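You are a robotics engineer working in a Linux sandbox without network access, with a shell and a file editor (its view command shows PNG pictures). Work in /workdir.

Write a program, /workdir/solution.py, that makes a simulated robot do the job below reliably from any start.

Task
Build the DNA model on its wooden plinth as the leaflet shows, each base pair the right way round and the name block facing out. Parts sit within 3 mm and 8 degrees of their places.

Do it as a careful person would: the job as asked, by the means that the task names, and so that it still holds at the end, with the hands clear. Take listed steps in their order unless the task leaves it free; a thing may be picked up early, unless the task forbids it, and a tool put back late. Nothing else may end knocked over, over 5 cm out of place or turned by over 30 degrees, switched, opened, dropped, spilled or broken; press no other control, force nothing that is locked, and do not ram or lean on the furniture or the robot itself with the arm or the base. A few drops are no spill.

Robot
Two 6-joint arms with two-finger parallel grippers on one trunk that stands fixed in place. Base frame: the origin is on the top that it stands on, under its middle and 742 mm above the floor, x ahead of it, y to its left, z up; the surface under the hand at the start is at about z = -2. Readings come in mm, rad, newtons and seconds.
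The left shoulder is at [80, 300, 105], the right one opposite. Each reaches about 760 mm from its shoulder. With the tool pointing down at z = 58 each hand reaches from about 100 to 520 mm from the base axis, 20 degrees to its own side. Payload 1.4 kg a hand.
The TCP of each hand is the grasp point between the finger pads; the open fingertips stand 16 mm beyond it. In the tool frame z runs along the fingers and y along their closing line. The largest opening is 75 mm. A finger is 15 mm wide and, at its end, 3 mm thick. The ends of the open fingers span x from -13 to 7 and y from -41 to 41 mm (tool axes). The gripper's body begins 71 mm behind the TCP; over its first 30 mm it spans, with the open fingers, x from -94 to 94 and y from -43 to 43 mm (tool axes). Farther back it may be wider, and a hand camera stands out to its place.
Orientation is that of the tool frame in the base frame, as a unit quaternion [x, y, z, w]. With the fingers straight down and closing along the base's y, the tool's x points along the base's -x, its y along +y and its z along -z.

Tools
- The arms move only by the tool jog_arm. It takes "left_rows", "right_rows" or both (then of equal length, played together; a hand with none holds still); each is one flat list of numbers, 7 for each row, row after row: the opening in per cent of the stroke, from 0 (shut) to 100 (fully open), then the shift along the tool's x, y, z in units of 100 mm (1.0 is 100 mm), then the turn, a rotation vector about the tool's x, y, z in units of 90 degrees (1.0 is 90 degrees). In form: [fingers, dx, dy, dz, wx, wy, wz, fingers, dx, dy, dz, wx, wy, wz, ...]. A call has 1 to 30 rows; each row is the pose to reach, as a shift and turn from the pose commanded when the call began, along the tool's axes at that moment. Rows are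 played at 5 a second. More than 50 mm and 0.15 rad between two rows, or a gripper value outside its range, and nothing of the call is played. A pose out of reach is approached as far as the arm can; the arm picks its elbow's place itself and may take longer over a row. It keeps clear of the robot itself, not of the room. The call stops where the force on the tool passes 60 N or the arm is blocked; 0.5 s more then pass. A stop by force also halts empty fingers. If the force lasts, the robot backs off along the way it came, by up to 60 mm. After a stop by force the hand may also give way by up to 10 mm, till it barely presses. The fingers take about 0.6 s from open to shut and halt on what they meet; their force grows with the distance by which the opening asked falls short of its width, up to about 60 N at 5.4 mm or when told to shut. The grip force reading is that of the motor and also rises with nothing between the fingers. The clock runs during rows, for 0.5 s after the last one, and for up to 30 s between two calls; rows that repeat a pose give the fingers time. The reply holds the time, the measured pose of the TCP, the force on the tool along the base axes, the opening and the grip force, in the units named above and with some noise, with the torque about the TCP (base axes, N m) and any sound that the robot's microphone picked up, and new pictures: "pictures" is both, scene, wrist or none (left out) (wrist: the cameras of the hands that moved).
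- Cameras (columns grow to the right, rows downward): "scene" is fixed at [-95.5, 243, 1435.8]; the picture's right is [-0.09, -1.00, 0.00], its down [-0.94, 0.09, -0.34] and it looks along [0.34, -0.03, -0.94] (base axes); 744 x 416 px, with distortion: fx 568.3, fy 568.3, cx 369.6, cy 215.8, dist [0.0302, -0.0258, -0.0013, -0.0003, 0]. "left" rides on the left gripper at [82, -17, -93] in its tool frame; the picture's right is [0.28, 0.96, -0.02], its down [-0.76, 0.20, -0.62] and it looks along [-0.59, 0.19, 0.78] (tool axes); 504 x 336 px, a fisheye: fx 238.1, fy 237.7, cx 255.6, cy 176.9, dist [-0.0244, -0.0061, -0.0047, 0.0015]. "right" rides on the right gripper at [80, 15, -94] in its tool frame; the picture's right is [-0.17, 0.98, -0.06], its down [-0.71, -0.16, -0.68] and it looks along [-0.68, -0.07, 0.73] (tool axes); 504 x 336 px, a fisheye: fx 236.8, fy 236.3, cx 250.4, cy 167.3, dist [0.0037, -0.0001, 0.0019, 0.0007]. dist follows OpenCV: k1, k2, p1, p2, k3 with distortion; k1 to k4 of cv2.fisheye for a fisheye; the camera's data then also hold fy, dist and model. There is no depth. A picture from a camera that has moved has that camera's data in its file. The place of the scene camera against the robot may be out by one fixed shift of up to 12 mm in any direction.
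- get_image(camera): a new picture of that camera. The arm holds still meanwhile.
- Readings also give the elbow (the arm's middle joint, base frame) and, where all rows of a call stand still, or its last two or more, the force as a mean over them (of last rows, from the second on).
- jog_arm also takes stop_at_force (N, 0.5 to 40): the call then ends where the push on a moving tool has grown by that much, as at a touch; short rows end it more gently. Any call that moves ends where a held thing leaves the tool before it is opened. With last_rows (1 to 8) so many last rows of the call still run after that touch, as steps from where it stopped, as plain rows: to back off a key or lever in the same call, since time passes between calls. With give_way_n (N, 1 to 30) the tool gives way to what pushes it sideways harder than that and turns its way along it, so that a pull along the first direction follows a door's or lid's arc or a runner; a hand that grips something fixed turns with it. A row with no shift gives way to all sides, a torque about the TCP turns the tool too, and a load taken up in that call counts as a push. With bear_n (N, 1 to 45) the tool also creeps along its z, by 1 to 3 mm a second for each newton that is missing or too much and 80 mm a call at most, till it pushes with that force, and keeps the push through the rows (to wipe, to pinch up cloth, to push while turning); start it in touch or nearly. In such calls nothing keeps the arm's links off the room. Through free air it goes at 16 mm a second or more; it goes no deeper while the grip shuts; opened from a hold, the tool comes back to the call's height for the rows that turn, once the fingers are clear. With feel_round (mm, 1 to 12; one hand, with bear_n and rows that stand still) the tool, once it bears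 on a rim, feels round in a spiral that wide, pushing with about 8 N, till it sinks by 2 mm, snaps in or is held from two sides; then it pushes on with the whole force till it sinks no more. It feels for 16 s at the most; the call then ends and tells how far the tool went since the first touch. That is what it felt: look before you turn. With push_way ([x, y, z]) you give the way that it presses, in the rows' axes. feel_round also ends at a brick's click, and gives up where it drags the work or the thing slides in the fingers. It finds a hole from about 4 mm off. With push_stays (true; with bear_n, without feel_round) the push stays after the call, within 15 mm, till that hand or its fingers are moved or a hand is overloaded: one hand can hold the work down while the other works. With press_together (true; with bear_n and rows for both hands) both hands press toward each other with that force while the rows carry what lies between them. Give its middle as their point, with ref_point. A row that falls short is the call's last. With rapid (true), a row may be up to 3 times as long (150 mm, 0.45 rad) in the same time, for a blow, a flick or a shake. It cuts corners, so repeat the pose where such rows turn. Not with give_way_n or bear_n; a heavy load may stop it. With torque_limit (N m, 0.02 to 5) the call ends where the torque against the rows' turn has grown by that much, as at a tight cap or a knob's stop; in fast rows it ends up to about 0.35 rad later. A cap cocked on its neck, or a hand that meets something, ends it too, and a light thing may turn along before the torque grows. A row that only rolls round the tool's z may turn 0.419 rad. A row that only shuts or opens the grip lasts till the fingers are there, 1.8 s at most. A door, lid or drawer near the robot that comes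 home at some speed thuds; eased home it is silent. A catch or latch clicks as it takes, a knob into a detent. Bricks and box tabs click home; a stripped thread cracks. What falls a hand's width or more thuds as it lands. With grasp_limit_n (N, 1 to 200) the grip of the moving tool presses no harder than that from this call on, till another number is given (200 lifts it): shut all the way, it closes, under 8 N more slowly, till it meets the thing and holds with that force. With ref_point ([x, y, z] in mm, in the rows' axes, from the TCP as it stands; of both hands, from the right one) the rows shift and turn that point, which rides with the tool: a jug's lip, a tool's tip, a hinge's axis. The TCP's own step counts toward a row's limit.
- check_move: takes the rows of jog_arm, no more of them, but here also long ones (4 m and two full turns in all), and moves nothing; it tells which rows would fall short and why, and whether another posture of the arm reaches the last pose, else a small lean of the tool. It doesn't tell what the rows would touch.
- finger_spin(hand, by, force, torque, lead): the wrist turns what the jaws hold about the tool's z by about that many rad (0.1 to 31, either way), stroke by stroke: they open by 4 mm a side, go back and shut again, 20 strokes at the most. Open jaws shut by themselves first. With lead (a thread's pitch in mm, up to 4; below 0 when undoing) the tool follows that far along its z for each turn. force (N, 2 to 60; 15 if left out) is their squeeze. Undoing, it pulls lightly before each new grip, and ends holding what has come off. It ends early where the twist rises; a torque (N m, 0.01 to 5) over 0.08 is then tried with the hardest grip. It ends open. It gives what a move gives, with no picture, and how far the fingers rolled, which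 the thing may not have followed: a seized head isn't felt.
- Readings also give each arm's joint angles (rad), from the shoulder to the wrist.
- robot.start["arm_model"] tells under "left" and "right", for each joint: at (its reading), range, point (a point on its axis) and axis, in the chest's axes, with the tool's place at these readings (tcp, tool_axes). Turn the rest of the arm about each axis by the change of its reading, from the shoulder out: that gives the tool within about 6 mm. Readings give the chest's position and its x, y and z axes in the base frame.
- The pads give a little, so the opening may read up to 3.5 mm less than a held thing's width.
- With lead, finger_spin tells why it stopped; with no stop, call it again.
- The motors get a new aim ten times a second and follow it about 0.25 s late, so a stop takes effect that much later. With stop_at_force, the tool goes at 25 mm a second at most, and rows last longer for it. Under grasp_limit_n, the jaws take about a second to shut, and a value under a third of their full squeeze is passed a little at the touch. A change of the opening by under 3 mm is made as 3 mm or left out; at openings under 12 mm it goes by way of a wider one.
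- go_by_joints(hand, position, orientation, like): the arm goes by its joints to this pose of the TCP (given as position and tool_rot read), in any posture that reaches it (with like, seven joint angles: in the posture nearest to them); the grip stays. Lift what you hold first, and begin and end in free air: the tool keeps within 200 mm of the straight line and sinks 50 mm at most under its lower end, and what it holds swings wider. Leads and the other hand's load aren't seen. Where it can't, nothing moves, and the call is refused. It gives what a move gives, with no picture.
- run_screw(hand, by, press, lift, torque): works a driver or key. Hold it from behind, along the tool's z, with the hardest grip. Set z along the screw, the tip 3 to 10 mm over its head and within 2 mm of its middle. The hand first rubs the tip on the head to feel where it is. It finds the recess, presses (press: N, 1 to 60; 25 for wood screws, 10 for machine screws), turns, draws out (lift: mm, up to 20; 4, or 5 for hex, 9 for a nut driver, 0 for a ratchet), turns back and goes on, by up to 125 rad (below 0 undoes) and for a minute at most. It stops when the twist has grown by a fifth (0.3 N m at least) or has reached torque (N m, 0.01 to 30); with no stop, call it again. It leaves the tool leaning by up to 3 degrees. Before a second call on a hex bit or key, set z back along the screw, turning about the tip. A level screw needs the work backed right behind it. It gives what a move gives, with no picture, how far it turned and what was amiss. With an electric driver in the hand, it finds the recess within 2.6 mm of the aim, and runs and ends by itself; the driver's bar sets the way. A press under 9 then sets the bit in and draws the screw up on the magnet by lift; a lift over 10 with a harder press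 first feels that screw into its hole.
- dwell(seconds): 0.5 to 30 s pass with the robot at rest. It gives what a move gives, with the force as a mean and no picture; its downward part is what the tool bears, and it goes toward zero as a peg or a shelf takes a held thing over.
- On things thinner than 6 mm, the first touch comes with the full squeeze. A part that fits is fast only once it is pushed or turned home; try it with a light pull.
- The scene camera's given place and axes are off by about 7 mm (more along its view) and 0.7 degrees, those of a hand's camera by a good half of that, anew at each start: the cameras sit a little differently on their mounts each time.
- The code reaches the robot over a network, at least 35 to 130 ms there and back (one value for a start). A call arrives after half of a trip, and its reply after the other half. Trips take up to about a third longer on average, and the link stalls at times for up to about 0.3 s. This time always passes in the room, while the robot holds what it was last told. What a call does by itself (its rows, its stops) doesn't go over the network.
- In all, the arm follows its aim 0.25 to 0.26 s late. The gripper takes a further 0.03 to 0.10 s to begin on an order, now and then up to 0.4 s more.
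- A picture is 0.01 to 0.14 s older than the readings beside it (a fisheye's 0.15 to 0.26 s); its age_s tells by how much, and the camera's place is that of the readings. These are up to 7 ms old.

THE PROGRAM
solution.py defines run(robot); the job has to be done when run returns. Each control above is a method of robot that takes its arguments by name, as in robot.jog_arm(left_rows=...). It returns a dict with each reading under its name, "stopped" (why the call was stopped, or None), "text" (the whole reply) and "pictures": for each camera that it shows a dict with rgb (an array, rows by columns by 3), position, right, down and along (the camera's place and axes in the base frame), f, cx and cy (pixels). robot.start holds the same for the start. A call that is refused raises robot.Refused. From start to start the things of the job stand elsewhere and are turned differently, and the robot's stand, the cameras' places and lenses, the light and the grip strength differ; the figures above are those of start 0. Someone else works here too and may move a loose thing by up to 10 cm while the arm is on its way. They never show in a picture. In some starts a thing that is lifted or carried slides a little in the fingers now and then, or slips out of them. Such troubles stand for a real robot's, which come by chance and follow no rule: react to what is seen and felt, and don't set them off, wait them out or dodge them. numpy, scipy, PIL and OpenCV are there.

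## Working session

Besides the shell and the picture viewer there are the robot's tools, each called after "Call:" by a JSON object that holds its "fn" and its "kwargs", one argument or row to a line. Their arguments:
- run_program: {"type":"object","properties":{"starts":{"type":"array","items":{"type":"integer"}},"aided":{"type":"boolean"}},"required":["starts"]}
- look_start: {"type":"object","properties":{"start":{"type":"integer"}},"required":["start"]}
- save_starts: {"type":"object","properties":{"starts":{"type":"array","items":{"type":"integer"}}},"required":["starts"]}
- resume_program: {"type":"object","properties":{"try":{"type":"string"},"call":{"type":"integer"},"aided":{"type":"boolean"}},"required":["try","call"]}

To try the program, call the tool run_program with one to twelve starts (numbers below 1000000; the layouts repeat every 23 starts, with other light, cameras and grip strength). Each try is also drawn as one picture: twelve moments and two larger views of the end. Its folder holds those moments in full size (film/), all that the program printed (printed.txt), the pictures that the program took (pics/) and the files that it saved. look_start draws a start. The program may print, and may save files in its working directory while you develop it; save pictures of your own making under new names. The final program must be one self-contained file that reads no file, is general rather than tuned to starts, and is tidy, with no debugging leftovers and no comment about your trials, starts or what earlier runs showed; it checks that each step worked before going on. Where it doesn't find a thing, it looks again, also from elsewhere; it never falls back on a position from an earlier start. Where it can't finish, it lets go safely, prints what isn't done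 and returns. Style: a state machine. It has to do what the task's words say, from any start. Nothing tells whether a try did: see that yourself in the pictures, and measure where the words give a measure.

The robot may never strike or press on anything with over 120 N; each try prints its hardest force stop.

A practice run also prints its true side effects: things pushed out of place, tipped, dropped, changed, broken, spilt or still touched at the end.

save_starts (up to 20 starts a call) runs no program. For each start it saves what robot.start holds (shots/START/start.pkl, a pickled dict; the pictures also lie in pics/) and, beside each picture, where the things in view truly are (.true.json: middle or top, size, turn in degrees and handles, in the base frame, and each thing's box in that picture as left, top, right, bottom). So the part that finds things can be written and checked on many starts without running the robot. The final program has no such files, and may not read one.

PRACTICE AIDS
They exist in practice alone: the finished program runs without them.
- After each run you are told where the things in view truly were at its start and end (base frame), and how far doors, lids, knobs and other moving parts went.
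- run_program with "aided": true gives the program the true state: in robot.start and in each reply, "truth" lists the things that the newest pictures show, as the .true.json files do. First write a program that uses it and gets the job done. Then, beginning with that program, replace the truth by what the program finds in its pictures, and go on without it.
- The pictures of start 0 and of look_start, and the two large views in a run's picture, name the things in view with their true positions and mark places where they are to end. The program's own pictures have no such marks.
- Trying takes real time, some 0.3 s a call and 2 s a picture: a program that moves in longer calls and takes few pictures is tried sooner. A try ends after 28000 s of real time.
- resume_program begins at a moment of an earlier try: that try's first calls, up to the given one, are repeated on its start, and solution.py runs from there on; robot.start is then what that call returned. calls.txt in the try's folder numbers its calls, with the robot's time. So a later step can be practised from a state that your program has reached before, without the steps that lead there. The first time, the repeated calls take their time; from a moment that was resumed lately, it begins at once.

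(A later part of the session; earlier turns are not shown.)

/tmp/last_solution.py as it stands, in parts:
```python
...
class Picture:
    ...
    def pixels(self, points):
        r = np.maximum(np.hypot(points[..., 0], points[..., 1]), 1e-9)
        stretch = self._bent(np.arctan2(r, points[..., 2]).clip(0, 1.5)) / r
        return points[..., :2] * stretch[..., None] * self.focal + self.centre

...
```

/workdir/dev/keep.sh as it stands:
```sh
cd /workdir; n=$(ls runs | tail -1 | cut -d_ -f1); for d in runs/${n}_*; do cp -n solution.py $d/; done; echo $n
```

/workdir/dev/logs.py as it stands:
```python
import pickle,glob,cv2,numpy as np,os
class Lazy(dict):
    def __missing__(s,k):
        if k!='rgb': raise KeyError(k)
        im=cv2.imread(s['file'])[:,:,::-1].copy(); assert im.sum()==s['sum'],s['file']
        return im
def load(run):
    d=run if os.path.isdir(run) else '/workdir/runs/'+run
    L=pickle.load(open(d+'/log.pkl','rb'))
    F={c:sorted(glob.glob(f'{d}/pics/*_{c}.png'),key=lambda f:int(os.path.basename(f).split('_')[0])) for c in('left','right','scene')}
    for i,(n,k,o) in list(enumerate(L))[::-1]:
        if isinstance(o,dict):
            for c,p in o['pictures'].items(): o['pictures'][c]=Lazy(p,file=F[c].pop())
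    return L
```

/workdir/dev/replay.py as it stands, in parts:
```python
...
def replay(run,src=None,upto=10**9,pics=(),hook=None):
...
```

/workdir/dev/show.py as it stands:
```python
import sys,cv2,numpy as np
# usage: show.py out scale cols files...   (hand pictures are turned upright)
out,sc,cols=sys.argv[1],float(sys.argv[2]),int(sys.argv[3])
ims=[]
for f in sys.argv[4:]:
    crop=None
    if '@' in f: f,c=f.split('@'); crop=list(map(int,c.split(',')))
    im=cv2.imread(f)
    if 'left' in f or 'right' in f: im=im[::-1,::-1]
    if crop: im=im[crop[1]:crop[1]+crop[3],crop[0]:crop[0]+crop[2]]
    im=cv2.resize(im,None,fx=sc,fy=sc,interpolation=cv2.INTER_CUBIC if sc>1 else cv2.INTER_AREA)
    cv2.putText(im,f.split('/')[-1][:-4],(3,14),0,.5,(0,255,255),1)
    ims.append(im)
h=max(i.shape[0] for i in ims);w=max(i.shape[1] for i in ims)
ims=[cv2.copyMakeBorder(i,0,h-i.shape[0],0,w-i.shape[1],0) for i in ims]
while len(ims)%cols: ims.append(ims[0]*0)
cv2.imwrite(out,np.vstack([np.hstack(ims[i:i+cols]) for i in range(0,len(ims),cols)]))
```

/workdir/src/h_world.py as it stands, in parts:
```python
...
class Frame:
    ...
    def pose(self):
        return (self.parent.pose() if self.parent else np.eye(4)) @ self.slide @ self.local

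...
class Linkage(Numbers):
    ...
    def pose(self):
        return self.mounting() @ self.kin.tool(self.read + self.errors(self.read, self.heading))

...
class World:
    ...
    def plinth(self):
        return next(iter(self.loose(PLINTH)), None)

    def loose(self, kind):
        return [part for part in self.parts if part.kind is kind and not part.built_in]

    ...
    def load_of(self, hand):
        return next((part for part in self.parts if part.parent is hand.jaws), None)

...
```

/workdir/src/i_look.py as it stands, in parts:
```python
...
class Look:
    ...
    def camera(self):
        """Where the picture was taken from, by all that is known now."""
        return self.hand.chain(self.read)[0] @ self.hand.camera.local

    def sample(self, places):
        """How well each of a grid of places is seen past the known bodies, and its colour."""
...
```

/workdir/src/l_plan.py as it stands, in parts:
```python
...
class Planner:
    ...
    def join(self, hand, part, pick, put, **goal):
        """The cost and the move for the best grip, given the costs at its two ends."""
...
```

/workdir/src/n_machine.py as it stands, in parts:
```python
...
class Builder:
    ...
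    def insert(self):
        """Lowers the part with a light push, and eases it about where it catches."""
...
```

```bash
cd /workdir && sh dev/keep.sh; cut -c1-170 runs/013_start6/trace.txt | head -60; echo; cut -c1-170 runs/013_start15/trace.txt | head -70
```

```text
013
  [7] block guess [ 432. -139.] 0.17 
  [7] block guess [585.  261.5] -0.00 
  [7] block guess [ 424.5 -154. ] -0.01 
  [7] block guess [543. 173.] 0.00 
  [7] block guess [ 418.5 -122.5] -0.01 
  [7] block guess [  27. -190.] 0.00 
  [7] relay cost 2.30 direct inf ideal 0.00 
[7] t=18 MOVE right cap [ 471. -102.   -2.] -> [200.  20.] w 29.6 lean 5
  [8] approach [-2.63  1.45 33.22] F [-1.7 -0.6 -0.2] q 1.00/74 0.00/0!
  [9] approach [-0.32 -0.07  0.6 ] F [0.2 0.9 0.1] q 0.84/77 0.00/0!
  [13] slot 38.00 0.94 
  [18] direct cost 1.01 ideal 0.00 
[18] t=61 MOVE left cap [199.  21.  -3.] -> cap w 29.7 lean 0
  [20] approach [ 3.01  0.92 32.92] F [ 0.3  0.6 -0.8] q 1.00/73 0.82/190
  [21] approach [-0.62 -0.38 -0.33] F [0.3 0.6 0.5] q 0.87/77 0.48/110!
  [25] align [-0.61 -0.12 10.07] [-0.46  0.15  0.13] F [-0.5 -0.8  0.1] q 0.76/45 0.90/667
  [27] insert -2.05 [ 1.34 -5.66 10.31] [ 4.39 -0.36 -0.02] F [ 0.9 -0.3  7.4] q 0.90/42 0.91/652
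  [29] insert 1.23 [ 1.2  -4.49  8.09] [-0.58 -0.13 -0.45] F [-0.4  1.1  3.3] q 0.95/42 0.91/640
  [31] insert 0.40 [ 1.29 -3.99  7.06] [-0.7   0.01 -0.59] F [ 1.  -1.6  4.3] q 0.98/45 0.90/646
  [33] align [-0.39  0.53  9.76] [-1.12 -0.25 -0.05] F [ 1.  -0.7  0.3] q 0.80/46 0.91/673
  [35] insert -2.64 [ 1.69 -5.16  8.02] [ 4.27 -0.16  0.06] F [-0.3 -0.2  6.6] q 1.00/38 0.92/596
  [37] insert -1.05 [ 1.83 -3.56  5.54] [-0.45 -0.01 -0.17] F [-1.5 -0.2  4.4] q 1.00/39 0.90/638
  [39] insert -1.90 [ 1.3  -3.58  4.73] [-0.45  0.11 -0.2 ] F [-0.6 -0.7  4.4] q 1.00/39 0.91/632
  [41] align [ 0.33 -0.24  9.98] [-0.84  0.04 -0.02] F [ 0.8 -0.1  1.5] q 0.87/46 0.92/666
  [43] insert -2.11 [ 1.87 -6.4   9.38] [ 2.01  1.45 -0.5 ] F [-0.7  0.2  5.3] q 0.98/41 0.91/589
  [45] insert -1.10 [ 0.89 -3.79  5.66] [-0.42  0.14 -0.41] F [-2.1  1.9  6.1] q 1.00/42 0.91/638
  [47] insert -1.46 [ 0.8  -3.8   5.23] [-0.93  0.21 -0.65] F [-1.3 -0.3  6.7] q 1.00/39 0.91/636
  [49] align [ 0.54  0.48 10.15] [-0.66 -0.11 -0.06] F [ 1.2 -0.4  0.1] q 0.87/45 0.91/666
  [51] insert -1.93 [ 0.43 -1.1   4.13] [ 0.01  0.06 -0.11] F [-0.9 -0.4  8.4] q 0.87/45 0.91/666
  [53] insert 1.16 [ 1.73 -4.78  8.66] [-0.27 -0.14 -0.45] F [-2.7  1.7  4. ] q 1.00/43 0.91/595
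  [55] insert 1.88 [ 0.84 -5.08  8.73] [-0.36 -0.2  -0.89] F [-0.8  0.7  2.7] q 0.98/43 0.91/634
Setback: cap does not go home
  [61] direct cost 0.80 ideal 0.00 
[61] t=165 MOVE left cap [200.  21.  -2.] -> cap w 29.7 lean 0
  [62] approach [ 2.    0.25 33.96] F [ 0.6 -0.8 -0.6] q 1.00/72 -!
  [63] approach [-1.26 -0.59 -0.45] F [0.6 0.  0.5] q 0.79/75 -!
  [67] align [-1.22 -0.82  9.43] [-0.05  0.11  0.35] F [-0.1 -1.   0.7] q 0.95/40 0.96/648
  [68] align [ 0.81 -0.76  8.01] [-0.35 -0.24  0.05] F [0.5 1.5 0.5] q 0.91/44 0.96/685
  [70] insert -1.68 [0.38 0.07 5.12] [-0.1   0.03 -0.26] F [0.8 0.1 7.4] q 0.91/44 0.96/685
  [72] insert 3.63 [ 4.94 -1.32 10.28] [ 0.13 -0.68 -0.3 ] F [-2.1  0.2  2.5] q 0.87/45 0.98/654
  [74] insert 3.81 [ 5.03 -1.49 10.27] [ 0.08 -0.22 -0.36] F [-0.1  1.6  4.6] q 0.84/44 0.98/588
  [76] align [-0.81 -0.58  9.78] [-0.96 -1.32  0.48] F [0.9 0.3 0.3] q 0.96/45 0.96/607
  [78] insert -1.27 [0.27 0.04 5.09] [ 0.25 -0.01 -0.47] F [0.4 0.7 6.1] q 0.96/45 0.96/607
  [80] insert 3.46 [ 4.85 -1.75 10.  ] [-0.21 -0.39 -0.17] F [-0.7  0.4  4.1] q 0.86/44 0.98/652
  [82] insert 3.31 [ 4.73 -1.81  9.72] [-0.1  -0.64 -0.48] F [-0.8  0.8  3.8] q 0.84/43 0.98/580
  [84] align [-2.7   0.84 10.3 ] [-0.29 -0.3   0.36] F [ 1.8 -0.5  0.3] q 0.97/40 0.96/594
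  [85] align [ 0.5  -0.59  8.75] [-0.52 -0.82 -0.13] F [ 1.3 -1.   0.6] q 0.89/44 0.96/622
  [87] insert -1.63 [0.33 0.31 5.04] [ 0.43  0.07 -0.5 ] F [ 0.4 -0.3  6. ] q 0.89/44 0.96/622
  [89] insert 2.65 [ 4.39 -1.85  8.92] [ 0.27 -0.85 -0.49] F [-1.5 -0.6  4.1] q 0.86/44 0.98/655
  [91] insert 1.57 [ 4.15 -1.43  8.09] [ 0.29 -0.49 -0.75] F [-0.9 -0.2  5.5] q 0.86/42 0.98/584
  [93] align [ 4.42 -1.52  8.63] [-0.37 -1.01 -0.88] F [-0.9 -1.2 -3.5] q 0.83/46 0.98/596
  [94] align [ 4.43 -1.48  8.66] [-0.23 -0.68 -0.85] F [-2.8 -1.  -3.2] q 0.83/46 0.98/597
  [95] align [ 4.38 -1.46  8.69] [-0.15 -0.7  -0.85] F [-2.8 -0.6 -2.8] q 0.85/46 0.97/595
  [96] align [ 4.4  -1.47  8.82] [-0.19 -0.68 -0.87] F [-6.2 -1.2 -3.1] q 0.82/45 0.98/596
  [98] insert 1.54 [ 3.72 -1.74  8.21] [-0.15 -0.92 -0.79] F [-0.5 -0.3  5.1] q 0.82/45 0.98/596
  [100] insert 1.49 [ 3.78 -1.61  8.02] [ 0.01 -0.74 -0.88] F [-1.5  0.5  5.5] q 0.86/43 0.98/597
  [102] insert 0.89 [ 3.47 -1.5   7.38] [ 0.01 -0.73 -0.78] F [0.6 0.  8.2] q 0.91/44 0.96/601
Setback: cap does not go home
Not done: cap.

  [7] block guess [ 385.5 -197.5] 0.18 
  [7] block guess [ 369. -202.] 0.04 
  [7] block guess [ 73.5 396.5] 0.01 
  [7] block guess [  51. -166.] -0.00 
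  [7] block guess [  24. -193.] 0.01 
  [7] block guess [558. 200.] -0.00 
  [7] relay cost 2.04 direct inf ideal 0.00 
[7] t=17 MOVE right cap [ 408. -292.   -9.] -> [240. -40.] w 28.0 lean 0
  [8] approach [-0.72  0.36 32.69] F [-1.9 -0.1  0.2] q 1.00/68 -!
  [9] approach [ 0.39 -0.79  0.93] F [0.3 0.8 0.4] q 0.89/75 -!
  [13] slot 78.00 0.95 
  [18] direct cost 1.06 ideal 0.00 
[18] t=59 MOVE left cap [240. -40.  -9.] -> cap w 28.0 lean 0
  [20] approach [-0.2   0.21 34.63] F [-0.5  1.3 -0.1] q 1.00/69 -!
  [21] approach [-0.21  0.83  0.24] F [ 0.8 -0.5  0.6] q 0.82/77 -!
  [25] align [-0.02 -0.88  8.76] [-0.29  0.01  0.02] F [0.5 0.9 0.2] q 1.00/43 0.98/772
  [27] insert -2.33 [-0.1   0.09  4.64] [-0.26 -0.04  0.08] F [-0.2  0.3  6.5] q 0.95/41 0.98/772
  [29] insert 2.29 [ 5.01 -0.99  9.15] [-0.05 -1.09 -0.04] F [-2.3  1.5  3.4] q 0.88/40 0.99/753
  [31] insert 1.18 [ 4.14 -1.2   8.02] [ 0.29 -1.05 -0.03] F [-0.9  0.4  4.2] q 0.88/41 0.98/710
  [33] align [-3.1   0.72 10.84] [0.06 0.53 0.45] F [1.1 0.8 0.5] q 0.97/37 0.97/648
  [34] align [-0.37 -0.9   8.94] [-0.51 -0.7   0.08] F [ 1.  -0.1  1. ] q 1.00/42 0.97/728
  [35] align [-0.38 -0.78  7.47] [-0.26 -0.48  0.03] F [ 0.6 -0.1 -0.1] q 0.95/42 0.98/763
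  [37] insert -2.48 [ 0.47 -0.28  4.54] [-0.31 -0.8   0.5 ] F [ 1.4 -0.7  8.8] q 0.85/39 0.97/771
  [39] insert 2.17 [ 4.3  -0.78  8.69] [ 0.22 -0.9  -0.27] F [-3.1  0.5  4.2] q 0.90/40 0.99/747
  [41] insert 0.51 [ 3.17 -0.68  7.37] [-0.08 -0.33 -0.02] F [-0.6  1.   4. ] q 0.95/40 0.99/691
  [43] align [-1.51 -0.18  9.02] [-0.64  0.2  -0.09] F [ 1.8 -0.1  0.3] q 0.90/41 0.97/760
  [44] align [-0.26 -0.66  9.11] [-0.09  0.2  -0.14] F [-2.   0.7 -0.8] q 0.98/41 0.97/770
  [46] insert -2.35 [ 0.36 -0.25  4.59] [-0.04 -0.74 -0.35] F [-0.6  0.9  4. ] q 0.87/39 0.97/773
  [48] insert 2.51 [ 4.7  -1.11  9.4 ] [-0.06 -0.87  0.12] F [-1.7  0.3  4. ] q 0.90/41 0.98/756
  [50] insert 1.69 [ 4.14 -0.91  8.4 ] [ 0.43 -0.79  0.21] F [-0.9 -0.1  4. ] q 0.88/41 0.98/692
  [52] align [ 5.25 -1.38 10.27] [-0.2  -0.98  0.16] F [-1.2 -0.4 -0.7] q 0.86/43 0.98/618
  [53] align [ 5.38 -1.55 10.66] [-0.26 -1.21  0.12] F [-2.8 -0.4 -0.9] q 0.83/41 0.97/613
  [54] align [ 5.58 -1.67 11.03] [-0.26 -1.17  0.11] F [-2.5 -0.7  0.9] q 0.85/41 0.98/610
  [55] align [ 5.79 -1.74 11.2 ] [-0.27 -1.69  0.26] F [-0.8 -1.2  2.8] q 0.83/41 0.98/611
  [57] insert 3.89 [ 4.42 -1.04 11.14] [-0.13 -1.32 -0.17] F [-0.1 -1.7  3.5] q 0.83/41 0.98/611
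  [59] insert 4.21 [ 5.26 -1.67 10.96] [-0.15 -1.4  -0.05] F [ 0.2 -1.2  6.2] q 0.82/40 0.98/647
  [61] insert 4.19 [ 5.23 -1.74 10.79] [-0.18 -1.44  0.01] F [-1.  -1.1  7.3] q 0.83/41 0.98/676
Setback: cap does not go home
  [67] direct cost 0.86 ideal 0.00 
[67] t=170 MOVE left cap [442. 201.  -9.] -> cap w 28.1 lean -5
  [68] approach [-0.59  1.95 35.52] F [-1.3  0.5 -0.5] q 1.00/70 -!
  [69] approach [-0.06 -0.12 -0.09] F [ 0.9 -0.7  0.3] q 0.86/77 -!
  [73] align [ 0.27  0.09 10.03] [-0.59  0.08  0.14] F [-0.2  0.   0.3] q 0.84/45 0.92/657
  [75] insert -2.39 [ 1.67 -5.75  9.31] [ 6.26  0.24 -0.34] F [-0.4 -0.2  9.6] q 1.00/43 0.93/630
  [77] insert 1.61 [ 2.15 -4.67  8.6 ] [-0.41 -0.19  1.02] F [-0.5  1.2  2.8] q 0.97/38 0.93/645
  [79] insert 0.87 [ 1.88 -4.67  7.91] [-0.4  -0.44  1.13] F [ 1.2 -1.3  6.3] q 1.00/40 0.94/671
  [81] align [-0.49  0.25  9.8 ] [-0.15  0.53 -0.12] F [ 1.  -1.7  0.4] q 0.90/41 0.92/652
  [83] insert -2.46 [ 1.9  -5.64  8.51] [ 5.68  0.09 -0.56] F [-1.5  0.7  5.6] q 1.00/43 0.92/671
  [85] insert -0.34 [ 1.7  -4.01  6.74] [-0.45 -0.22  0.04] F [0.8 0.3 5.8] q 1.00/39 0.94/692
  [87] insert -1.03 [ 1.59 -4.14  6.04] [-0.39 -0.35  0.41] F [ 0.9 -1.3  8.1] q 0.95/39 0.94/701
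  [88] LOSE rung [413. 337.  -9.] 22 
  [88] ADD rung [410. 337.  -9.] 0.02 
  [88] LOSE rung [390. 145.  -9.] 48 
  [88] ADD rung [387. 145.  -9.] 0.04 
  [89] align [ 1.62 -3.4   5.51] [-0.62 -0.67  0.62] F [-1.   1.1 -7.1] q 1.00/38 0.93/692
  [90] LOSE rung [412. 337.  -9.] 2 
  [90] ADD rung [412. 339.  -9.] 0.04 
  [90] align [ 1.75 -3.28  5.8 ] [-0.48 -0.43  0.43] F [-0.1 -0.2 -6.5] q 0.97/40 0.94/692
  [91] align [ 1.28 -2.44  5.97] [-0.19 -0.36 -0.24] F [-0.1  0.2 -7.1] q 1.00/37 0.83/683!
  [92] align [ 1.   -1.89  5.97] [-0.34 -0.15 -0.13] F [-0.7  1.4 -5.4] q 1.00/40 0.69/683!
  [94] insert -1.15 [ 0.77 -1.51  5.58] [-0.43 -0.12 -0.11] F [ 0.  -1.8  4.4] q 1.00/40 0.69/683!
  [96] insert -1.26 [ 1.29 -2.5   5.84] [-0.42  0.2   0.67] F [-0.9  0.7  3.2] q 1.00/39 0.93/706
  [98] insert -1.52 [ 1.21 -2.91  5.48] [-0.36  0.19  0.83] F [-1.5 -0.4  4.9] q 1.00/40 0.93/704
  [100] align [ 1.5  -3.3   5.61] [-0.39 -0.38  1.08] F [-0.4 -0.9 -4. ] q 0.97/40 0.92/684
  [101] align [ 1.51 -3.35  5.82] [-0.74 -0.53  1.  ] F [-1.   1.  -5.9] q 1.00/42 0.94/659
  [102] align [ 1.62 -3.24  5.83] [-0.48 -0.34  0.83] F [ 0.7 -0.5 -3.8] q 0.98/41 0.93/693
  [103] align [ 1.08 -2.09  6.09] [-0.03 -0.32 -0.3 ] F [ 0.5 -0.4 -6.6] q 0.97/39 0.48/674!
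  [105] insert -1.13 [ 0.21 -0.53  5.79] [ 0.17  0.28 -1.56] F [-0.5  0.6  4.4] q 0.97/39 0.48/674!
  [106] ADD plinth [262. 167.  -9.] 0.13 
  [107] insert -0.97 [ 1.35 -2.62  5.75] [-0.16  0.13  1.21] F [-2.   0.9  1.8] q 1.00/41 0.92/702
```

View /workdir/runs/013_start15/film.png

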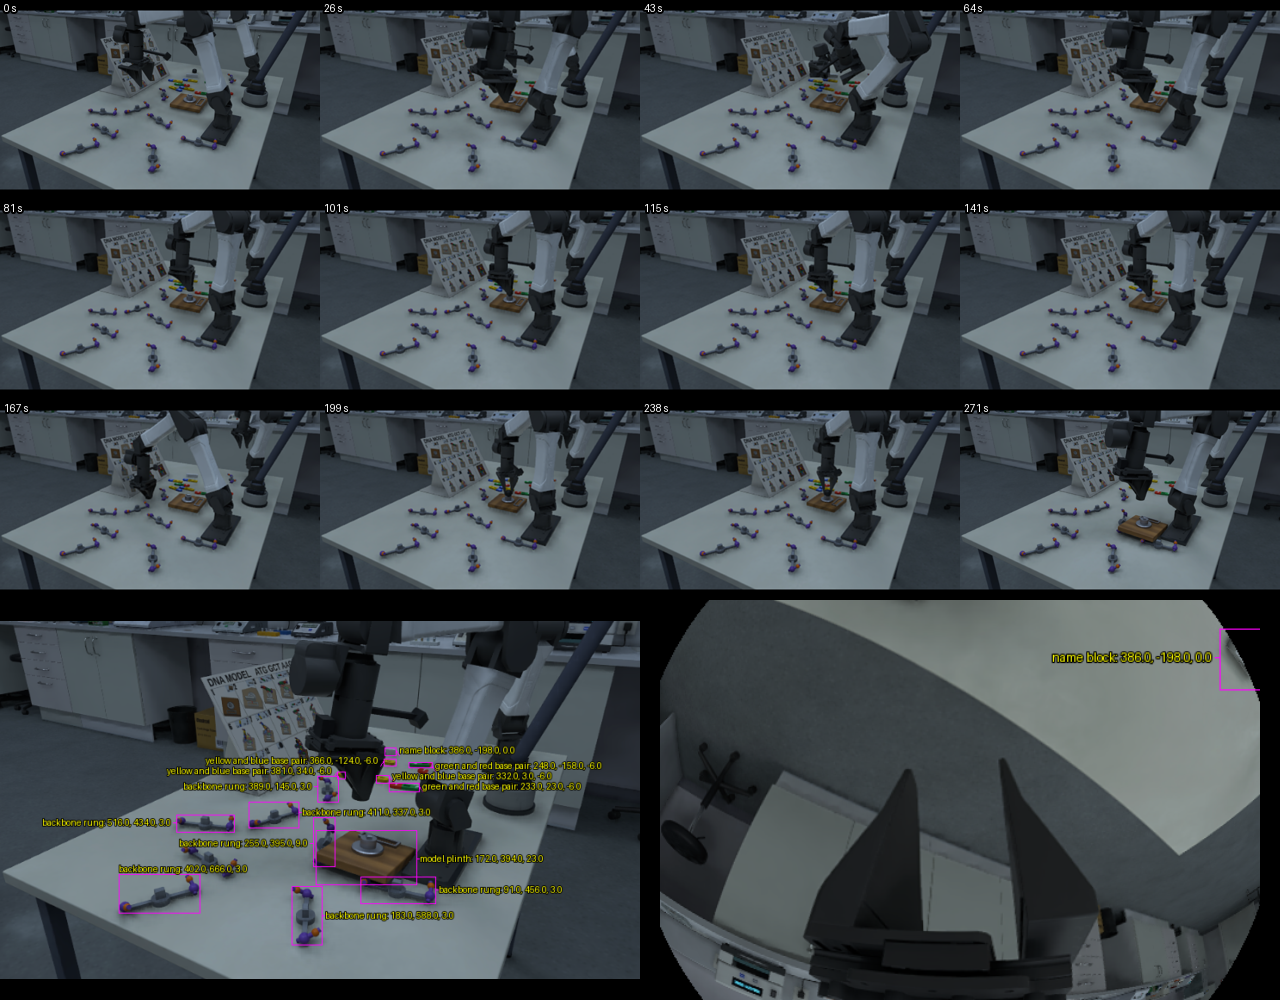

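```bash
cd /workdir && cat dev/pic.py; cat dev/replay.py; ls runs/013_start15/pics | head -30
```

```text
# pic.py RUN scale cols call[@x,y,w,h]...
import sys,subprocess
sys.path.insert(0,'/workdir/dev')
from logs import load
F=[]
for a in sys.argv[3:]:
    if a.startswith('runs'): L=load(a); continue
    c,*r=a.split('@'); c=int(c)
    while isinstance(L[c][2],str) or not L[c][2]['pictures']: c+=1
    F+=[p['file']+''.join('@'+x for x in r) for p in L[c][2]['pictures'].values()]
subprocess.run(['python','/workdir/dev/show.py','/workdir/view/a.png',sys.argv[1],sys.argv[2]]+F)
# replay.py RUN [solution file] [-p call call ...]: feeds a try's replies to the program again
import os
os.environ['OMP_NUM_THREADS']=os.environ['OPENBLAS_NUM_THREADS']='1'
import sys
sys.path.insert(0,'/workdir/dev')
from logs import load
import numpy as np,cv2
class End(BaseException): pass
class Replay:
    class Refused(Exception): pass
    def __init__(s,L,upto=10**9): s.L=L; s.i=0; s.start=L[0][2]; s.upto=upto; s.last=s.start; s.log=[0]; s.warned=False
    def __getattr__(s,n):
        def f(**k):
            s.i+=1
            if s.i>=len(s.L) or s.i>s.upto: raise End
            n0,k0,o=s.L[s.i]; s.log.append(0)
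            if n0!=n or set(k)!=set(k0): print('DIVERGED at',s.i,n,list(k),n0,list(k0)); raise End
            if isinstance(o,str): raise s.Refused(o)
            s.last=o; return o
        return f
def replay(run,src=None,upto=10**9,pics=(),hook=None):
    d=run if os.path.isdir(run) else '/workdir/runs/'+run
    src=src or d+'/solution.py'
    if not os.path.exists(src): src='/workdir/solution.py'
    G={'__name__':'sol'}; exec(compile(open(src).read(),src,'exec'),G)
    R=G['REC']=Replay(load(d),upto); G['LOOKS']=looks={}
    init=G['Look'].__init__
    def spy(self,*a,**k):
        init(self,*a,**k); G['W']=self.world
        if R.i in pics: looks.setdefault(R.i,[]).append(self)
        if hook: hook(G,R,self)
    G['Look'].__init__=spy
    try: G.get('_run',G['run'])(R)
    except End: pass
    return G
if __name__=='__main__':
    a=sys.argv[1:]; pics=[]
    if '-p' in a: pics=list(map(int,a[a.index('-p')+1:])); a=a[:a.index('-p')]
    if pics and not os.environ.get('V'): sys.stdout=open('/dev/null','w')
    G=replay(a[0],a[1] if a[1:] else None,max(pics) if pics else 10**9,pics)
    if pics:
        s=open('/workdir/dev/lib.py').read(); exec(s[s.index('def draw'):],G)
        G['sheet']([G['draw'](l,float(os.environ.get('SC',1.5))) for k in pics for l in G['LOOKS'].get(k,[])],int(os.environ.get('COLS',2)))
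000_left.json
000_left.png
000_right.json
000_right.png
000_scene.json
000_scene.png
003_left.json
003_left.png
003_right.json
003_right.png
004_left.json
004_left.png
004_right.json
004_right.png
006_left.json
006_left.png
006_right.json
006_right.png
007_left.json
007_left.png
007_right.json
007_right.png
009_left.json
009_left.png
009_right.json
009_right.png
010_right.json
010_right.png
012_right.json
012_right.png
```

```bash
cd /workdir && python dev/pic.py 1.3 2 runs/013_start15 13 25 27 29 runs/013_start6 13 27
```

```text
(no output)
```

View /workdir/view/a.png

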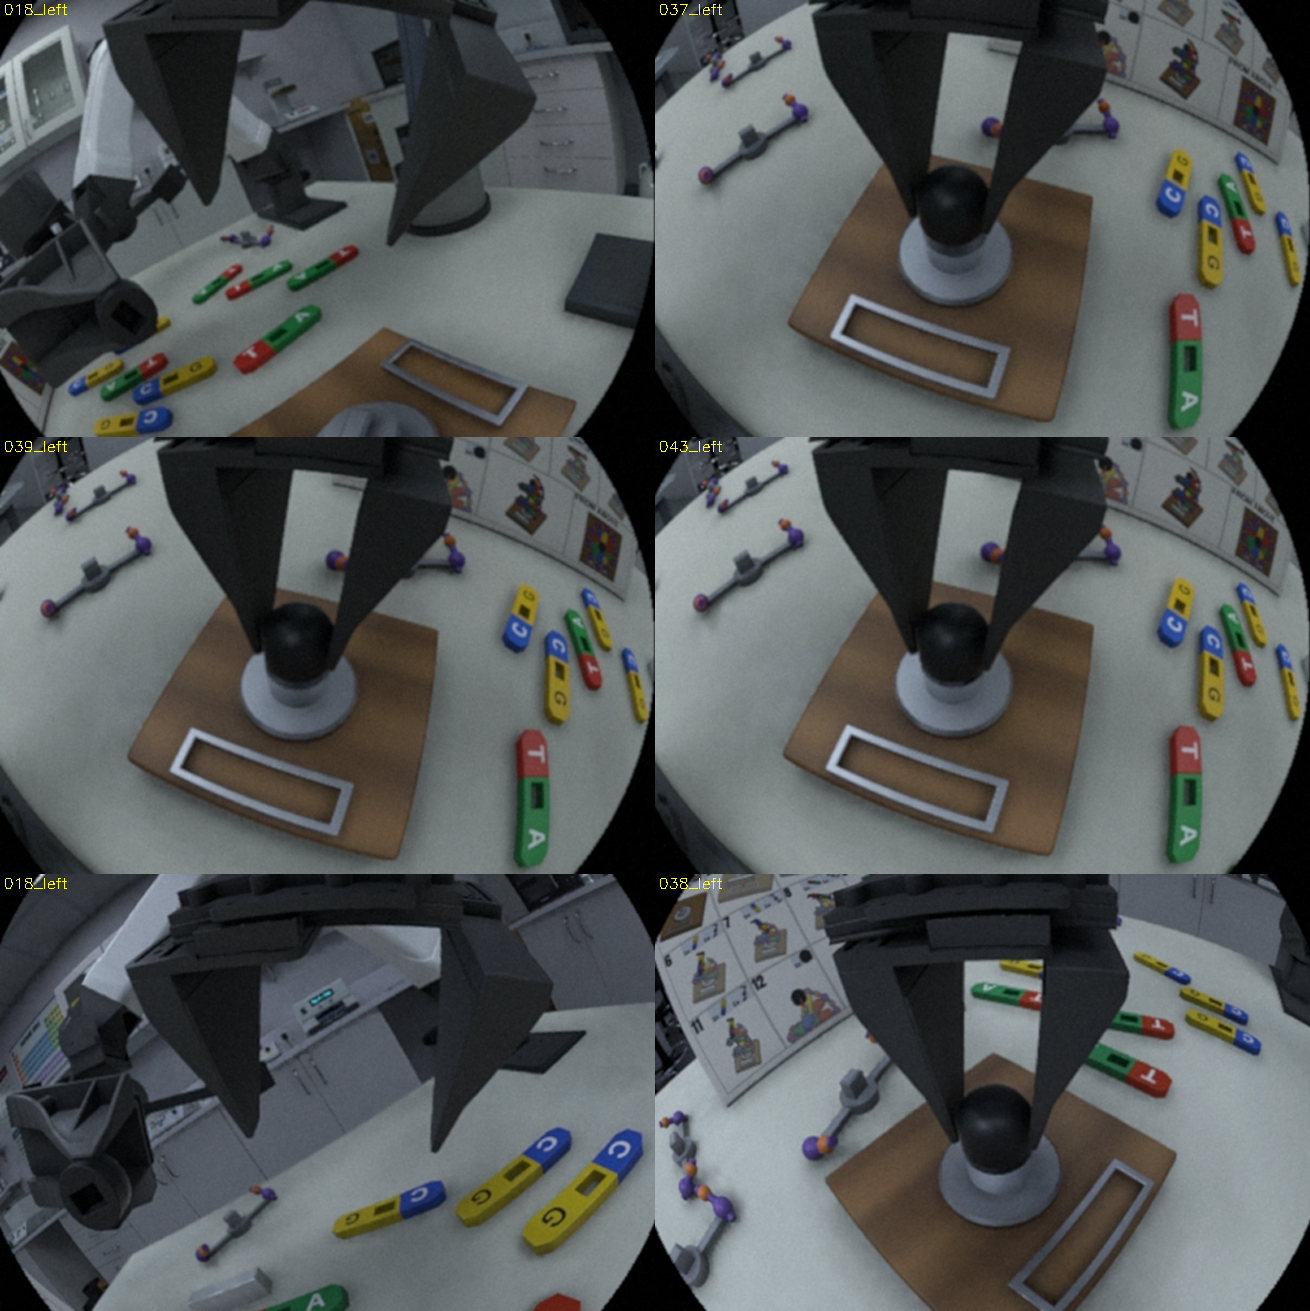

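```bash
cd /workdir && cat > /tmp/r.py <<'E'
import sys; sys.path.insert(0,'/workdir/dev')
from replay import *
import io
for run in sys.argv[1:]:
    out=[]; st={}
    def hook(G,R,look):
        W=look.world; h=look.hand; c=W.load_of(h)
        if c is None: st.pop('l',None); return
        st.setdefault('l',c.local.copy())
        T=G['inverse'](W.plinth.pose())@h.jaws.pose()@st['l']
        d=(G['inverse'](st['l'])@c.local)[:3,3]
        if np.hypot(*T[:2,3])<20: out.append(f"{R.i} {T[:2,3].round(1)} z {T[2,3]-46.1*W.size:.1f} yaw {G['wrap'](G['yaw_of'](T)+56*G['DEG'],np.pi)/G['DEG']:.1f} slid {d.round(1)} F {h.arm.force} gap {h.arm.gap}")
    so=sys.stdout; sys.stdout=io.StringIO(); replay(run,hook=hook,upto=104); sys.stdout=so
    print('\n'.join(out))
E
(python /tmp/r.py 013_start15 > /tmp/a.txt & python /tmp/r.py 013_start6 > /tmp/b.txt; wait); cat /tmp/a.txt; echo; tail -22 /tmp/b.txt; grep TEXT runs/013_*/trace.txt | head; python dev/pic.py 5 3 runs/013_start15 13@55,200,84,84 27@185,115,90,110 55@185,115,90,110 runs/013_start6 13@25,205,84,84 27@215,155,90,110 96@205,115,100,120
```

```text
24 [1.1 1.3] z 24.3 yaw -0.7 slid [0. 0. 0.] F [ 0.1 -0.1 -0.1] gap 27.5
25 [-0.7 -0.4] z 8.9 yaw 0.1 slid [ 0.  -0.1 -0.1] F [0.5 0.9 0.2] gap 27.5
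27 [0.1 0.2] z 4.8 yaw 0.3 slid [ 0.  -0.1 -0.1] F [-0.2  0.3  6.5] gap 27.5
28 [ 0.1 -0.2] z 4.5 yaw 0.2 slid [ 5.  -1.3  4.8] F [ 1.3 -1.   3.7] gap 27.5
30 [ 0.  -0.3] z 3.3 yaw 0.1 slid [ 4.5 -1.1  4.6] F [ 1.  -1.   3.6] gap 27.5
32 [0.7 2. ] z 7.9 yaw 0.1 slid [ 0.3 -0.1  0.5] F [-0.4  0.1  0. ] gap 27.5
33 [-1.2  3.1] z 10.3 yaw 0.2 slid [ 0.2 -0.   0.5] F [1.1 0.8 0.5] gap 27.5
34 [-1. -0.] z 8.7 yaw -0.1 slid [ 0.1 -0.1  0.3] F [ 1.  -0.1  1. ] gap 27.5
35 [-0.9  0. ] z 7.4 yaw -0.1 slid [ 0.1 -0.1  0.1] F [ 0.6 -0.1 -0.1] gap 27.5
37 [ 0.1 -0.5] z 4.7 yaw 0.3 slid [ 0.  -0.1 -0.2] F [ 1.4 -0.7  8.8] gap 27.5
38 [ 0.1 -0.3] z 4.5 yaw -0.3 slid [ 4.9 -1.3  4.8] F [1.7 0.5 3.6] gap 27.5
40 [ 0.  -0.2] z 3.2 yaw -0.1 slid [ 4.1 -0.9  4.1] F [-0.8 -0.5  1.2] gap 27.5
42 [0.7 2.2] z 8.7 yaw -0.5 slid [ 0.3 -0.   0.1] F [-0.6 -0.5 -0.5] gap 27.5
43 [-1.   1.3] z 9.1 yaw -1.0 slid [ 0.1 -0.  -0. ] F [ 1.8 -0.1  0.3] gap 27.5
44 [-0.7 -0.1] z 9.1 yaw -1.0 slid [ 0.1 -0.1  0. ] F [-2.   0.7 -0.8] gap 27.5
46 [ 0.  -0.3] z 4.6 yaw -1.2 slid [ 0.1 -0.1 -0.1] F [-0.6  0.9  4. ] gap 27.5
47 [ 0.1 -0.2] z 4.5 yaw -0.8 slid [ 5.1 -1.3  5. ] F [ 0.1 -0.2  4.8] gap 27.5
49 [ 0.  -0.2] z 3.5 yaw -0.4 slid [ 4.9 -1.2  4.9] F [-0.1 -1.9  2.5] gap 27.5
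51 [-0.1  0.1] z 4.5 yaw -0.5 slid [ 5.4 -1.4  5.1] F [-1.1 -0.4 -4. ] gap 27.5
52 [-0.2  0.2] z 4.5 yaw -0.8 slid [ 5.8 -1.4  5.5] F [-1.2 -0.4 -0.7] gap 27.5
53 [-0.3  0.4] z 4.5 yaw -0.9 slid [ 6.2 -1.6  5.9] F [-2.8 -0.4 -0.9] gap 27.5
54 [-0.4  0.4] z 4.5 yaw -0.9 slid [ 6.5 -1.7  6.2] F [-2.5 -0.7  0.9] gap 27.5
55 [-0.4  0.5] z 4.4 yaw -0.8 slid [ 6.8 -1.7  6.4] F [-0.8 -1.2  2.8] gap 27.5
58 [-0.4  0.3] z 4.3 yaw -1.3 slid [ 6.8 -1.7  6.5] F [-0.4 -2.   4.2] gap 27.5
60 [-0.4  0.3] z 4.4 yaw -1.4 slid [ 6.8 -1.7  6.5] F [-1.1 -1.4  3.8] gap 27.5
62 [-0.3  6.3] z 6.7 yaw -1.5 slid [ 1.3 -0.2  0.7] F [-1.9  1.1 -0.2] gap 27.5
63 [-1.3  8. ] z 15.0 yaw -1.3 slid [ 0.8 -0.1  0.3] F [-0.4  0.2 -0.9] gap 27.5
72 [0.2 1.9] z 24.1 yaw 0.5 slid [0. 0. 0.] F [ 1.2 -0.8  0.4] gap 27.5
73 [ 0.3 -0. ] z 10.1 yaw 0.1 slid [ 0.1 -0.1 -0.1] F [-0.2  0.   0.3] gap 27.5
75 [-0.3 -0.1] z 4.5 yaw -0.0 slid [ 1.8 -5.4  4.9] F [-0.4 -0.2  9.6] gap 27.5
76 [-0.2 -0. ] z 3.1 yaw 1.3 slid [ 1.7 -5.3  4.9] F [-0.1 -1.1  6.4] gap 27.5
78 [-0.1 -0.2] z 2.6 yaw 1.8 slid [ 1.7 -5.   4.8] F [ 0.2 -0.2  2.8] gap 27.5
80 [2.8 2.5] z 8.6 yaw 1.1 slid [ 0.4 -1.   0.4] F [0.2 0.3 0.1] gap 27.5
81 [0.3 1. ] z 9.7 yaw 0.5 slid [ 0.2 -0.5  0.1] F [ 1.  -1.7  0.4] gap 27.5
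83 [-0.  -0.2] z 4.3 yaw 0.5 slid [ 1.7 -5.4  4.5] F [-1.5  0.7  5.6] gap 27.5
84 [-0.1 -0.1] z 2.2 yaw 1.4 slid [ 1.6 -4.6  4.2] F [-1.5  0.4  6.6] gap 27.5
86 [-0.1 -0.1] z 1.9 yaw 1.6 slid [ 1.5 -4.1  3.8] F [ 0.1 -1.   6.1] gap 27.5
88 [-0.5 -0.3] z 2.6 yaw 1.6 slid [ 1.5 -3.8  3.6] F [-1.1  1.  -7. ] gap 27.5
89 [ 0.1 -0. ] z 1.7 yaw 1.4 slid [ 1.5 -3.8  3.5] F [-1.   1.1 -7.1] gap 27.5
90 [ 0.3 -0.1] z 2.0 yaw 1.2 slid [ 1.4 -3.7  3.5] F [-0.1 -0.2 -6.5] gap 27.5
91 [0.8 0.7] z 2.1 yaw 0.6 slid [ 1.4 -3.8  3.6] F [-0.1  0.2 -7.1] gap 27.5
92 [1.  1.2] z 2.1 yaw 0.6 slid [ 1.3 -3.7  3.5] F [-0.7  1.4 -5.4] gap 27.5
95 [-0.1 -0. ] z 1.9 yaw 1.6 slid [ 1.3 -3.7  3.5] F [ 0.7 -0.3  1.6] gap 27.5
97 [-0.1 -0.1] z 1.8 yaw 2.2 slid [ 1.3 -3.6  3.4] F [ 0.7 -1.1  1.2] gap 27.5
99 [2.6 4.4] z 7.4 yaw 0.6 slid [ 1.3 -3.5  3.4] F [-1.1  0.9 -7.5] gap 27.5
100 [-0.  -0.1] z 1.9 yaw 1.7 slid [ 1.3 -3.6  3.4] F [-0.4 -0.9 -4. ] gap 27.5
101 [-0.  -0.1] z 2.0 yaw 1.6 slid [ 1.3 -3.6  3.5] F [-1.   1.  -5.9] gap 27.5
102 [ 0.1 -0.1] z 2.0 yaw 1.3 slid [ 1.4 -3.7  3.5] F [ 0.7 -0.5 -3.8] gap 27.5
103 [1. 1.] z 2.0 yaw 0.2 slid [ 1.4 -3.8  3.7] F [ 0.5 -0.4 -6.6] gap 27.5

66 [ 0.2 -1. ] z 25.7 yaw -0.7 slid [0. 0. 0.] F [ 0.9 -0.5  0.1] gap 29.6
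67 [-1.4  0.8] z 9.3 yaw 0.4 slid [ 0.2 -0.1  0.1] F [-0.1 -1.   0.7] gap 29.6
68 [-0.2 -0.9] z 7.9 yaw 0.1 slid [ 0.2 -0.1  0.1] F [0.5 1.5 0.5] gap 29.6
71 [ 0.1 -0.4] z 5.2 yaw -0.3 slid [ 5.6 -1.6  5.5] F [ 0.5 -0.3  4.6] gap 29.6
73 [ 0.3 -0.2] z 4.8 yaw -0.5 slid [ 5.5 -1.7  5.7] F [ 0.3 -1.   1.9] gap 29.6
75 [0.8 3.3] z 9.3 yaw -0.6 slid [ 0.4 -0.1  0.9] F [-0.6 -0.8 -0.9] gap 29.6
76 [-1.   0.5] z 9.3 yaw -0.1 slid [ 0.2 -0.1  0.5] F [0.9 0.3 0.3] gap 29.6
79 [ 0.2 -0.3] z 4.9 yaw -1.2 slid [ 5.4 -1.7  5.4] F [ 0.9 -0.3  3.3] gap 29.6
81 [ 0.1 -0.3] z 4.5 yaw -1.5 slid [ 5.3 -1.7  5.5] F [-0.4 -2.   1.4] gap 29.6
83 [-0.2  2.3] z 7.6 yaw -1.3 slid [ 0.2 -0.1  0.6] F [ 0.   0.5 -1. ] gap 29.6
84 [-0.8  2.8] z 9.9 yaw -0.7 slid [ 0.1 -0.1  0.4] F [ 1.8 -0.5  0.3] gap 29.6
85 [-0.2 -0.6] z 8.4 yaw -1.0 slid [ 0.1 -0.1  0.3] F [ 1.3 -1.   0.6] gap 29.6
88 [ 0.2 -0.4] z 4.7 yaw -1.5 slid [ 4.8 -1.6  4.9] F [-0.1  0.7  0.7] gap 29.6
90 [ 0.1 -0.3] z 3.5 yaw -1.5 slid [ 4.5 -1.4  4.8] F [ 0.5 -1.3  1.1] gap 29.6
92 [ 0.1 -0.3] z 3.7 yaw -1.5 slid [ 4.4 -1.4  4.6] F [-0.8 -0.1 -3.9] gap 29.6
93 [ 0.1 -0.3] z 3.7 yaw -1.5 slid [ 4.5 -1.4  4.6] F [-0.9 -1.2 -3.5] gap 29.6
94 [ 0.1 -0.3] z 3.7 yaw -1.5 slid [ 4.5 -1.4  4.6] F [-2.8 -1.  -3.2] gap 29.6
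95 [ 0.1 -0.3] z 3.7 yaw -1.5 slid [ 4.4 -1.4  4.6] F [-2.8 -0.6 -2.8] gap 29.6
96 [ 0.1 -0.3] z 3.8 yaw -1.5 slid [ 4.5 -1.4  4.7] F [-6.2 -1.2 -3.1] gap 29.6
99 [ 0.1 -0.3] z 3.4 yaw -1.5 slid [ 4.3 -1.3  4.7] F [ 0.3 -1.2  3.2] gap 29.6
101 [ 0.1 -0.4] z 3.1 yaw -1.5 slid [ 4.  -1.2  4.5] F [-2.2 -0.9 -1.8] gap 29.6
103 [-0.1  5. ] z 9.2 yaw -0.9 slid [ 0.2 -0.1  0.9] F [-0.3 -0.9 -0.6] gap 29.6
```

View /workdir/view/a.png

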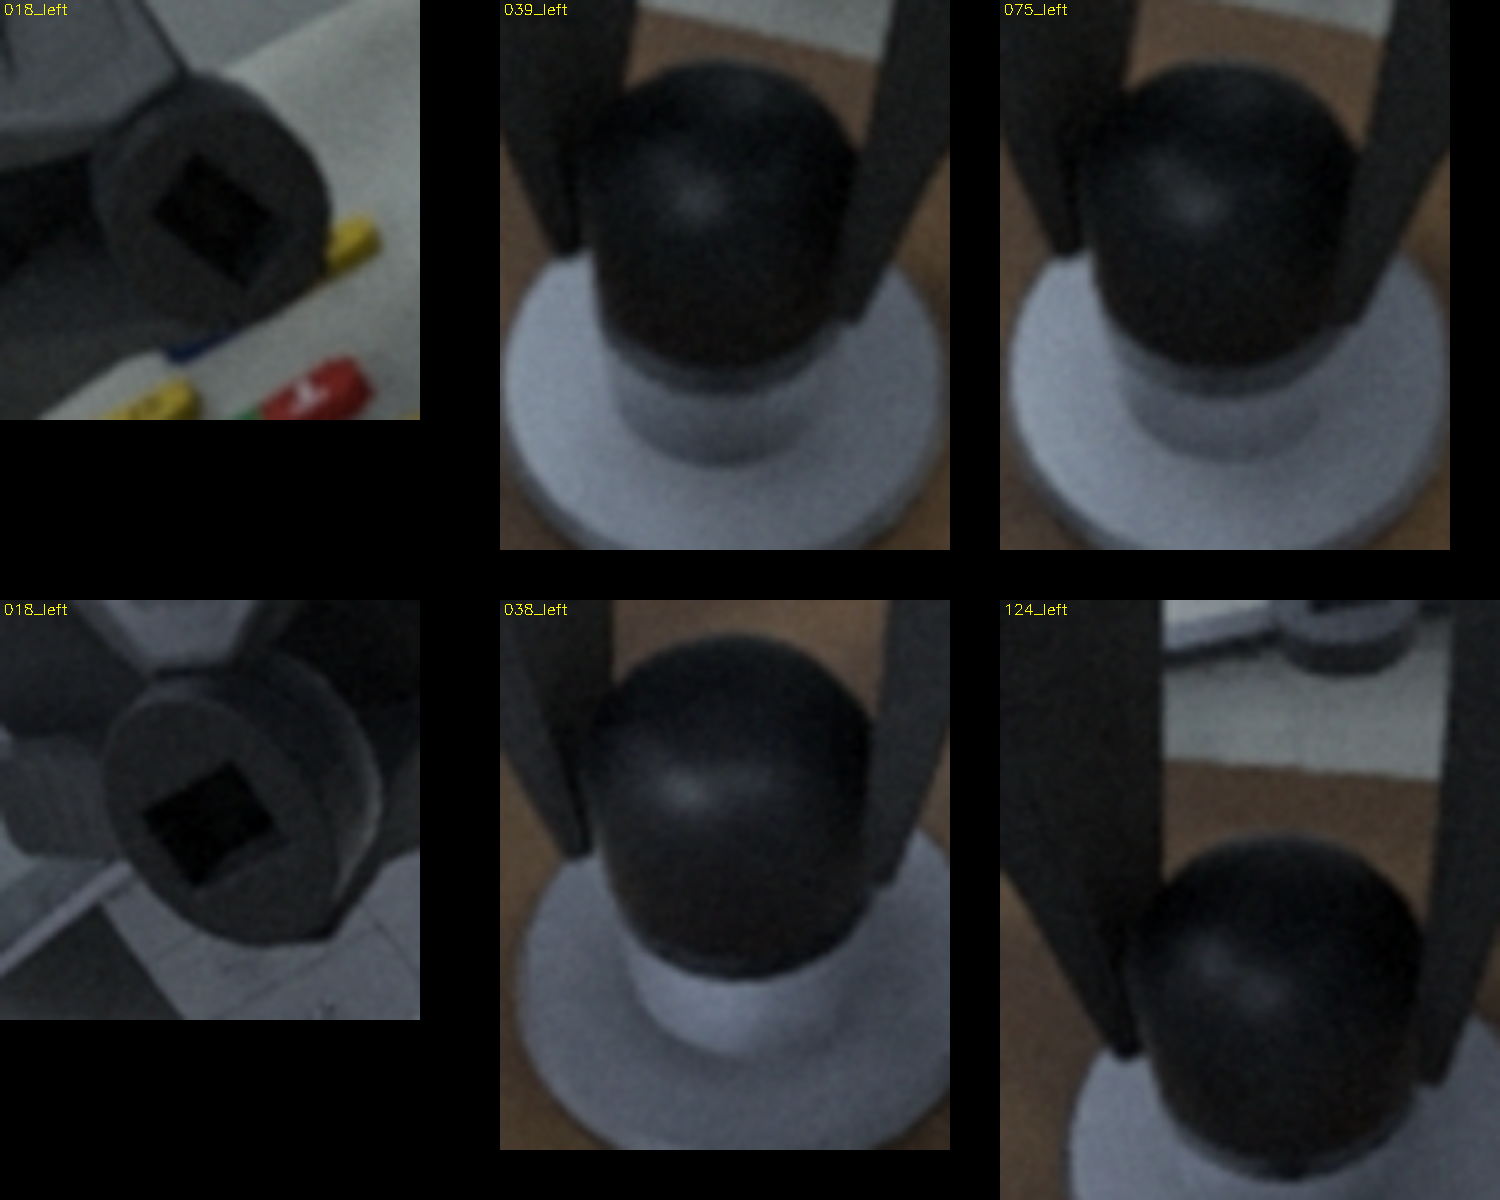

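```bash
cd /workdir && cat > /tmp/r2.py <<'E'
import sys; sys.path.insert(0,'/workdir/dev')
from replay import *
import io
ims=[]
for run,c in (('013_start15',13),('013_start6',13)):
    def hook(G,R,look):
        if R.i!=c: return
        W=look.world; cap=W.loose(G['CAP'])[0]
        yaw,m=G['slot_in'](look,cap)
        T=G['inverse'](look.hand.camera.pose())@cap.pose()@G['turn'](z=yaw)
        g=np.mgrid[-26:26:0.1,-26:26:0.1,0:1][...,0].transpose(1,2,0)
        im=look.picture.sample(look.picture.pixels(G['apply'](T,g*W.size))).mean(2)
        im=(im/np.percentile(im[160:360,160:360],90)*170).clip(0,255).astype(np.uint8)
        im=cv2.cvtColor(im,cv2.COLOR_GRAY2BGR)
        for k in range(10,520,50): im[k,::4]=(0,255,0); im[::4,k]=(0,255,0)
        ims.append(im); print(G['inverse'](T)[:3,3],file=sys.stderr)
    so=sys.stdout; sys.stdout=io.StringIO(); replay(run,hook=hook,upto=c); sys.stdout=so
cv2.imwrite('/workdir/view/a.png',np.hstack(ims))
E
python /tmp/r2.py; python - <<'E'
import sys; sys.path.insert(0,'/workdir/dev')
from logs import load
L=load('runs/013_start15')
for i in list(range(25,33))+list(range(73,93)): print(i,L[i][2]['left_torque'],L[i][2]['left_contact_force'],L[i][2]['left_joint angles'][5])
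E
```

```text
25 [0.0, 0.02, -0.02] [0.5, 0.9, 0.2] 1.592
26 [-0.02, -0.02, -0.01] [1.1, 0.3, 2.7] 1.59
27 [-0.02, -0.05, 0.04] [-0.2, 0.3, 6.5] 1.59
28 [0.05, -0.02, 0.01] [1.3, -1.0, 3.7] 1.587
29 [-0.04, -0.05, -0.02] [-2.3, 1.5, 3.4] 1.555
30 [0.01, 0.01, -0.01] [1.0, -1.0, 3.6] 1.559
31 [0.02, 0.01, 0.02] [-0.9, 0.4, 4.2] 1.55
32 [-0.03, -0.02, -0.02] [-0.4, 0.1, 0.0] 1.557
73 [0.01, 0.0, 0.02] [-0.2, 0.0, 0.3] 1.555
74 [-0.02, -0.02, 0.0] [-0.2, 0.3, 2.1] 1.548
75 [-0.03, -0.01, -0.02] [-0.4, -0.2, 9.6] 1.548
76 [0.01, -0.01, 0.13] [-0.1, -1.1, 6.4] 1.58
77 [0.04, 0.0, 0.19] [-0.5, 1.2, 2.8] 1.574
78 [-0.04, -0.01, 0.04] [0.2, -0.2, 2.8] 1.578
79 [-0.01, 0.0, 0.22] [1.2, -1.3, 6.3] 1.58
80 [0.02, 0.01, 0.03] [0.2, 0.3, 0.1] 1.58
81 [0.02, 0.02, 0.01] [1.0, -1.7, 0.4] 1.56
82 [-0.02, -0.01, 0.0] [-1.3, 0.6, 2.5] 1.55
83 [-0.05, 0.0, -0.02] [-1.5, 0.7, 5.6] 1.546
84 [-0.02, -0.05, 0.04] [-1.5, 0.4, 6.6] 1.58
85 [-0.01, 0.03, 0.04] [0.8, 0.3, 5.8] 1.583
86 [-0.05, 0.0, 0.03] [0.1, -1.0, 6.1] 1.587
87 [-0.04, -0.01, 0.0] [0.9, -1.3, 8.1] 1.583
88 [0.04, -0.01, 0.01] [-1.1, 1.0, -7.0] 1.583
89 [0.01, 0.02, 0.04] [-1.0, 1.1, -7.1] 1.585
90 [0.03, 0.05, 0.01] [-0.1, -0.2, -6.5] 1.585
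91 [0.06, 0.03, 0.02] [-0.1, 0.2, -7.1] 1.585
92 [0.03, 0.03, -0.03] [-0.7, 1.4, -5.4] 1.59[  55.63   22.96 -138.55]
[ -88.76   21.38 -109.33]
```

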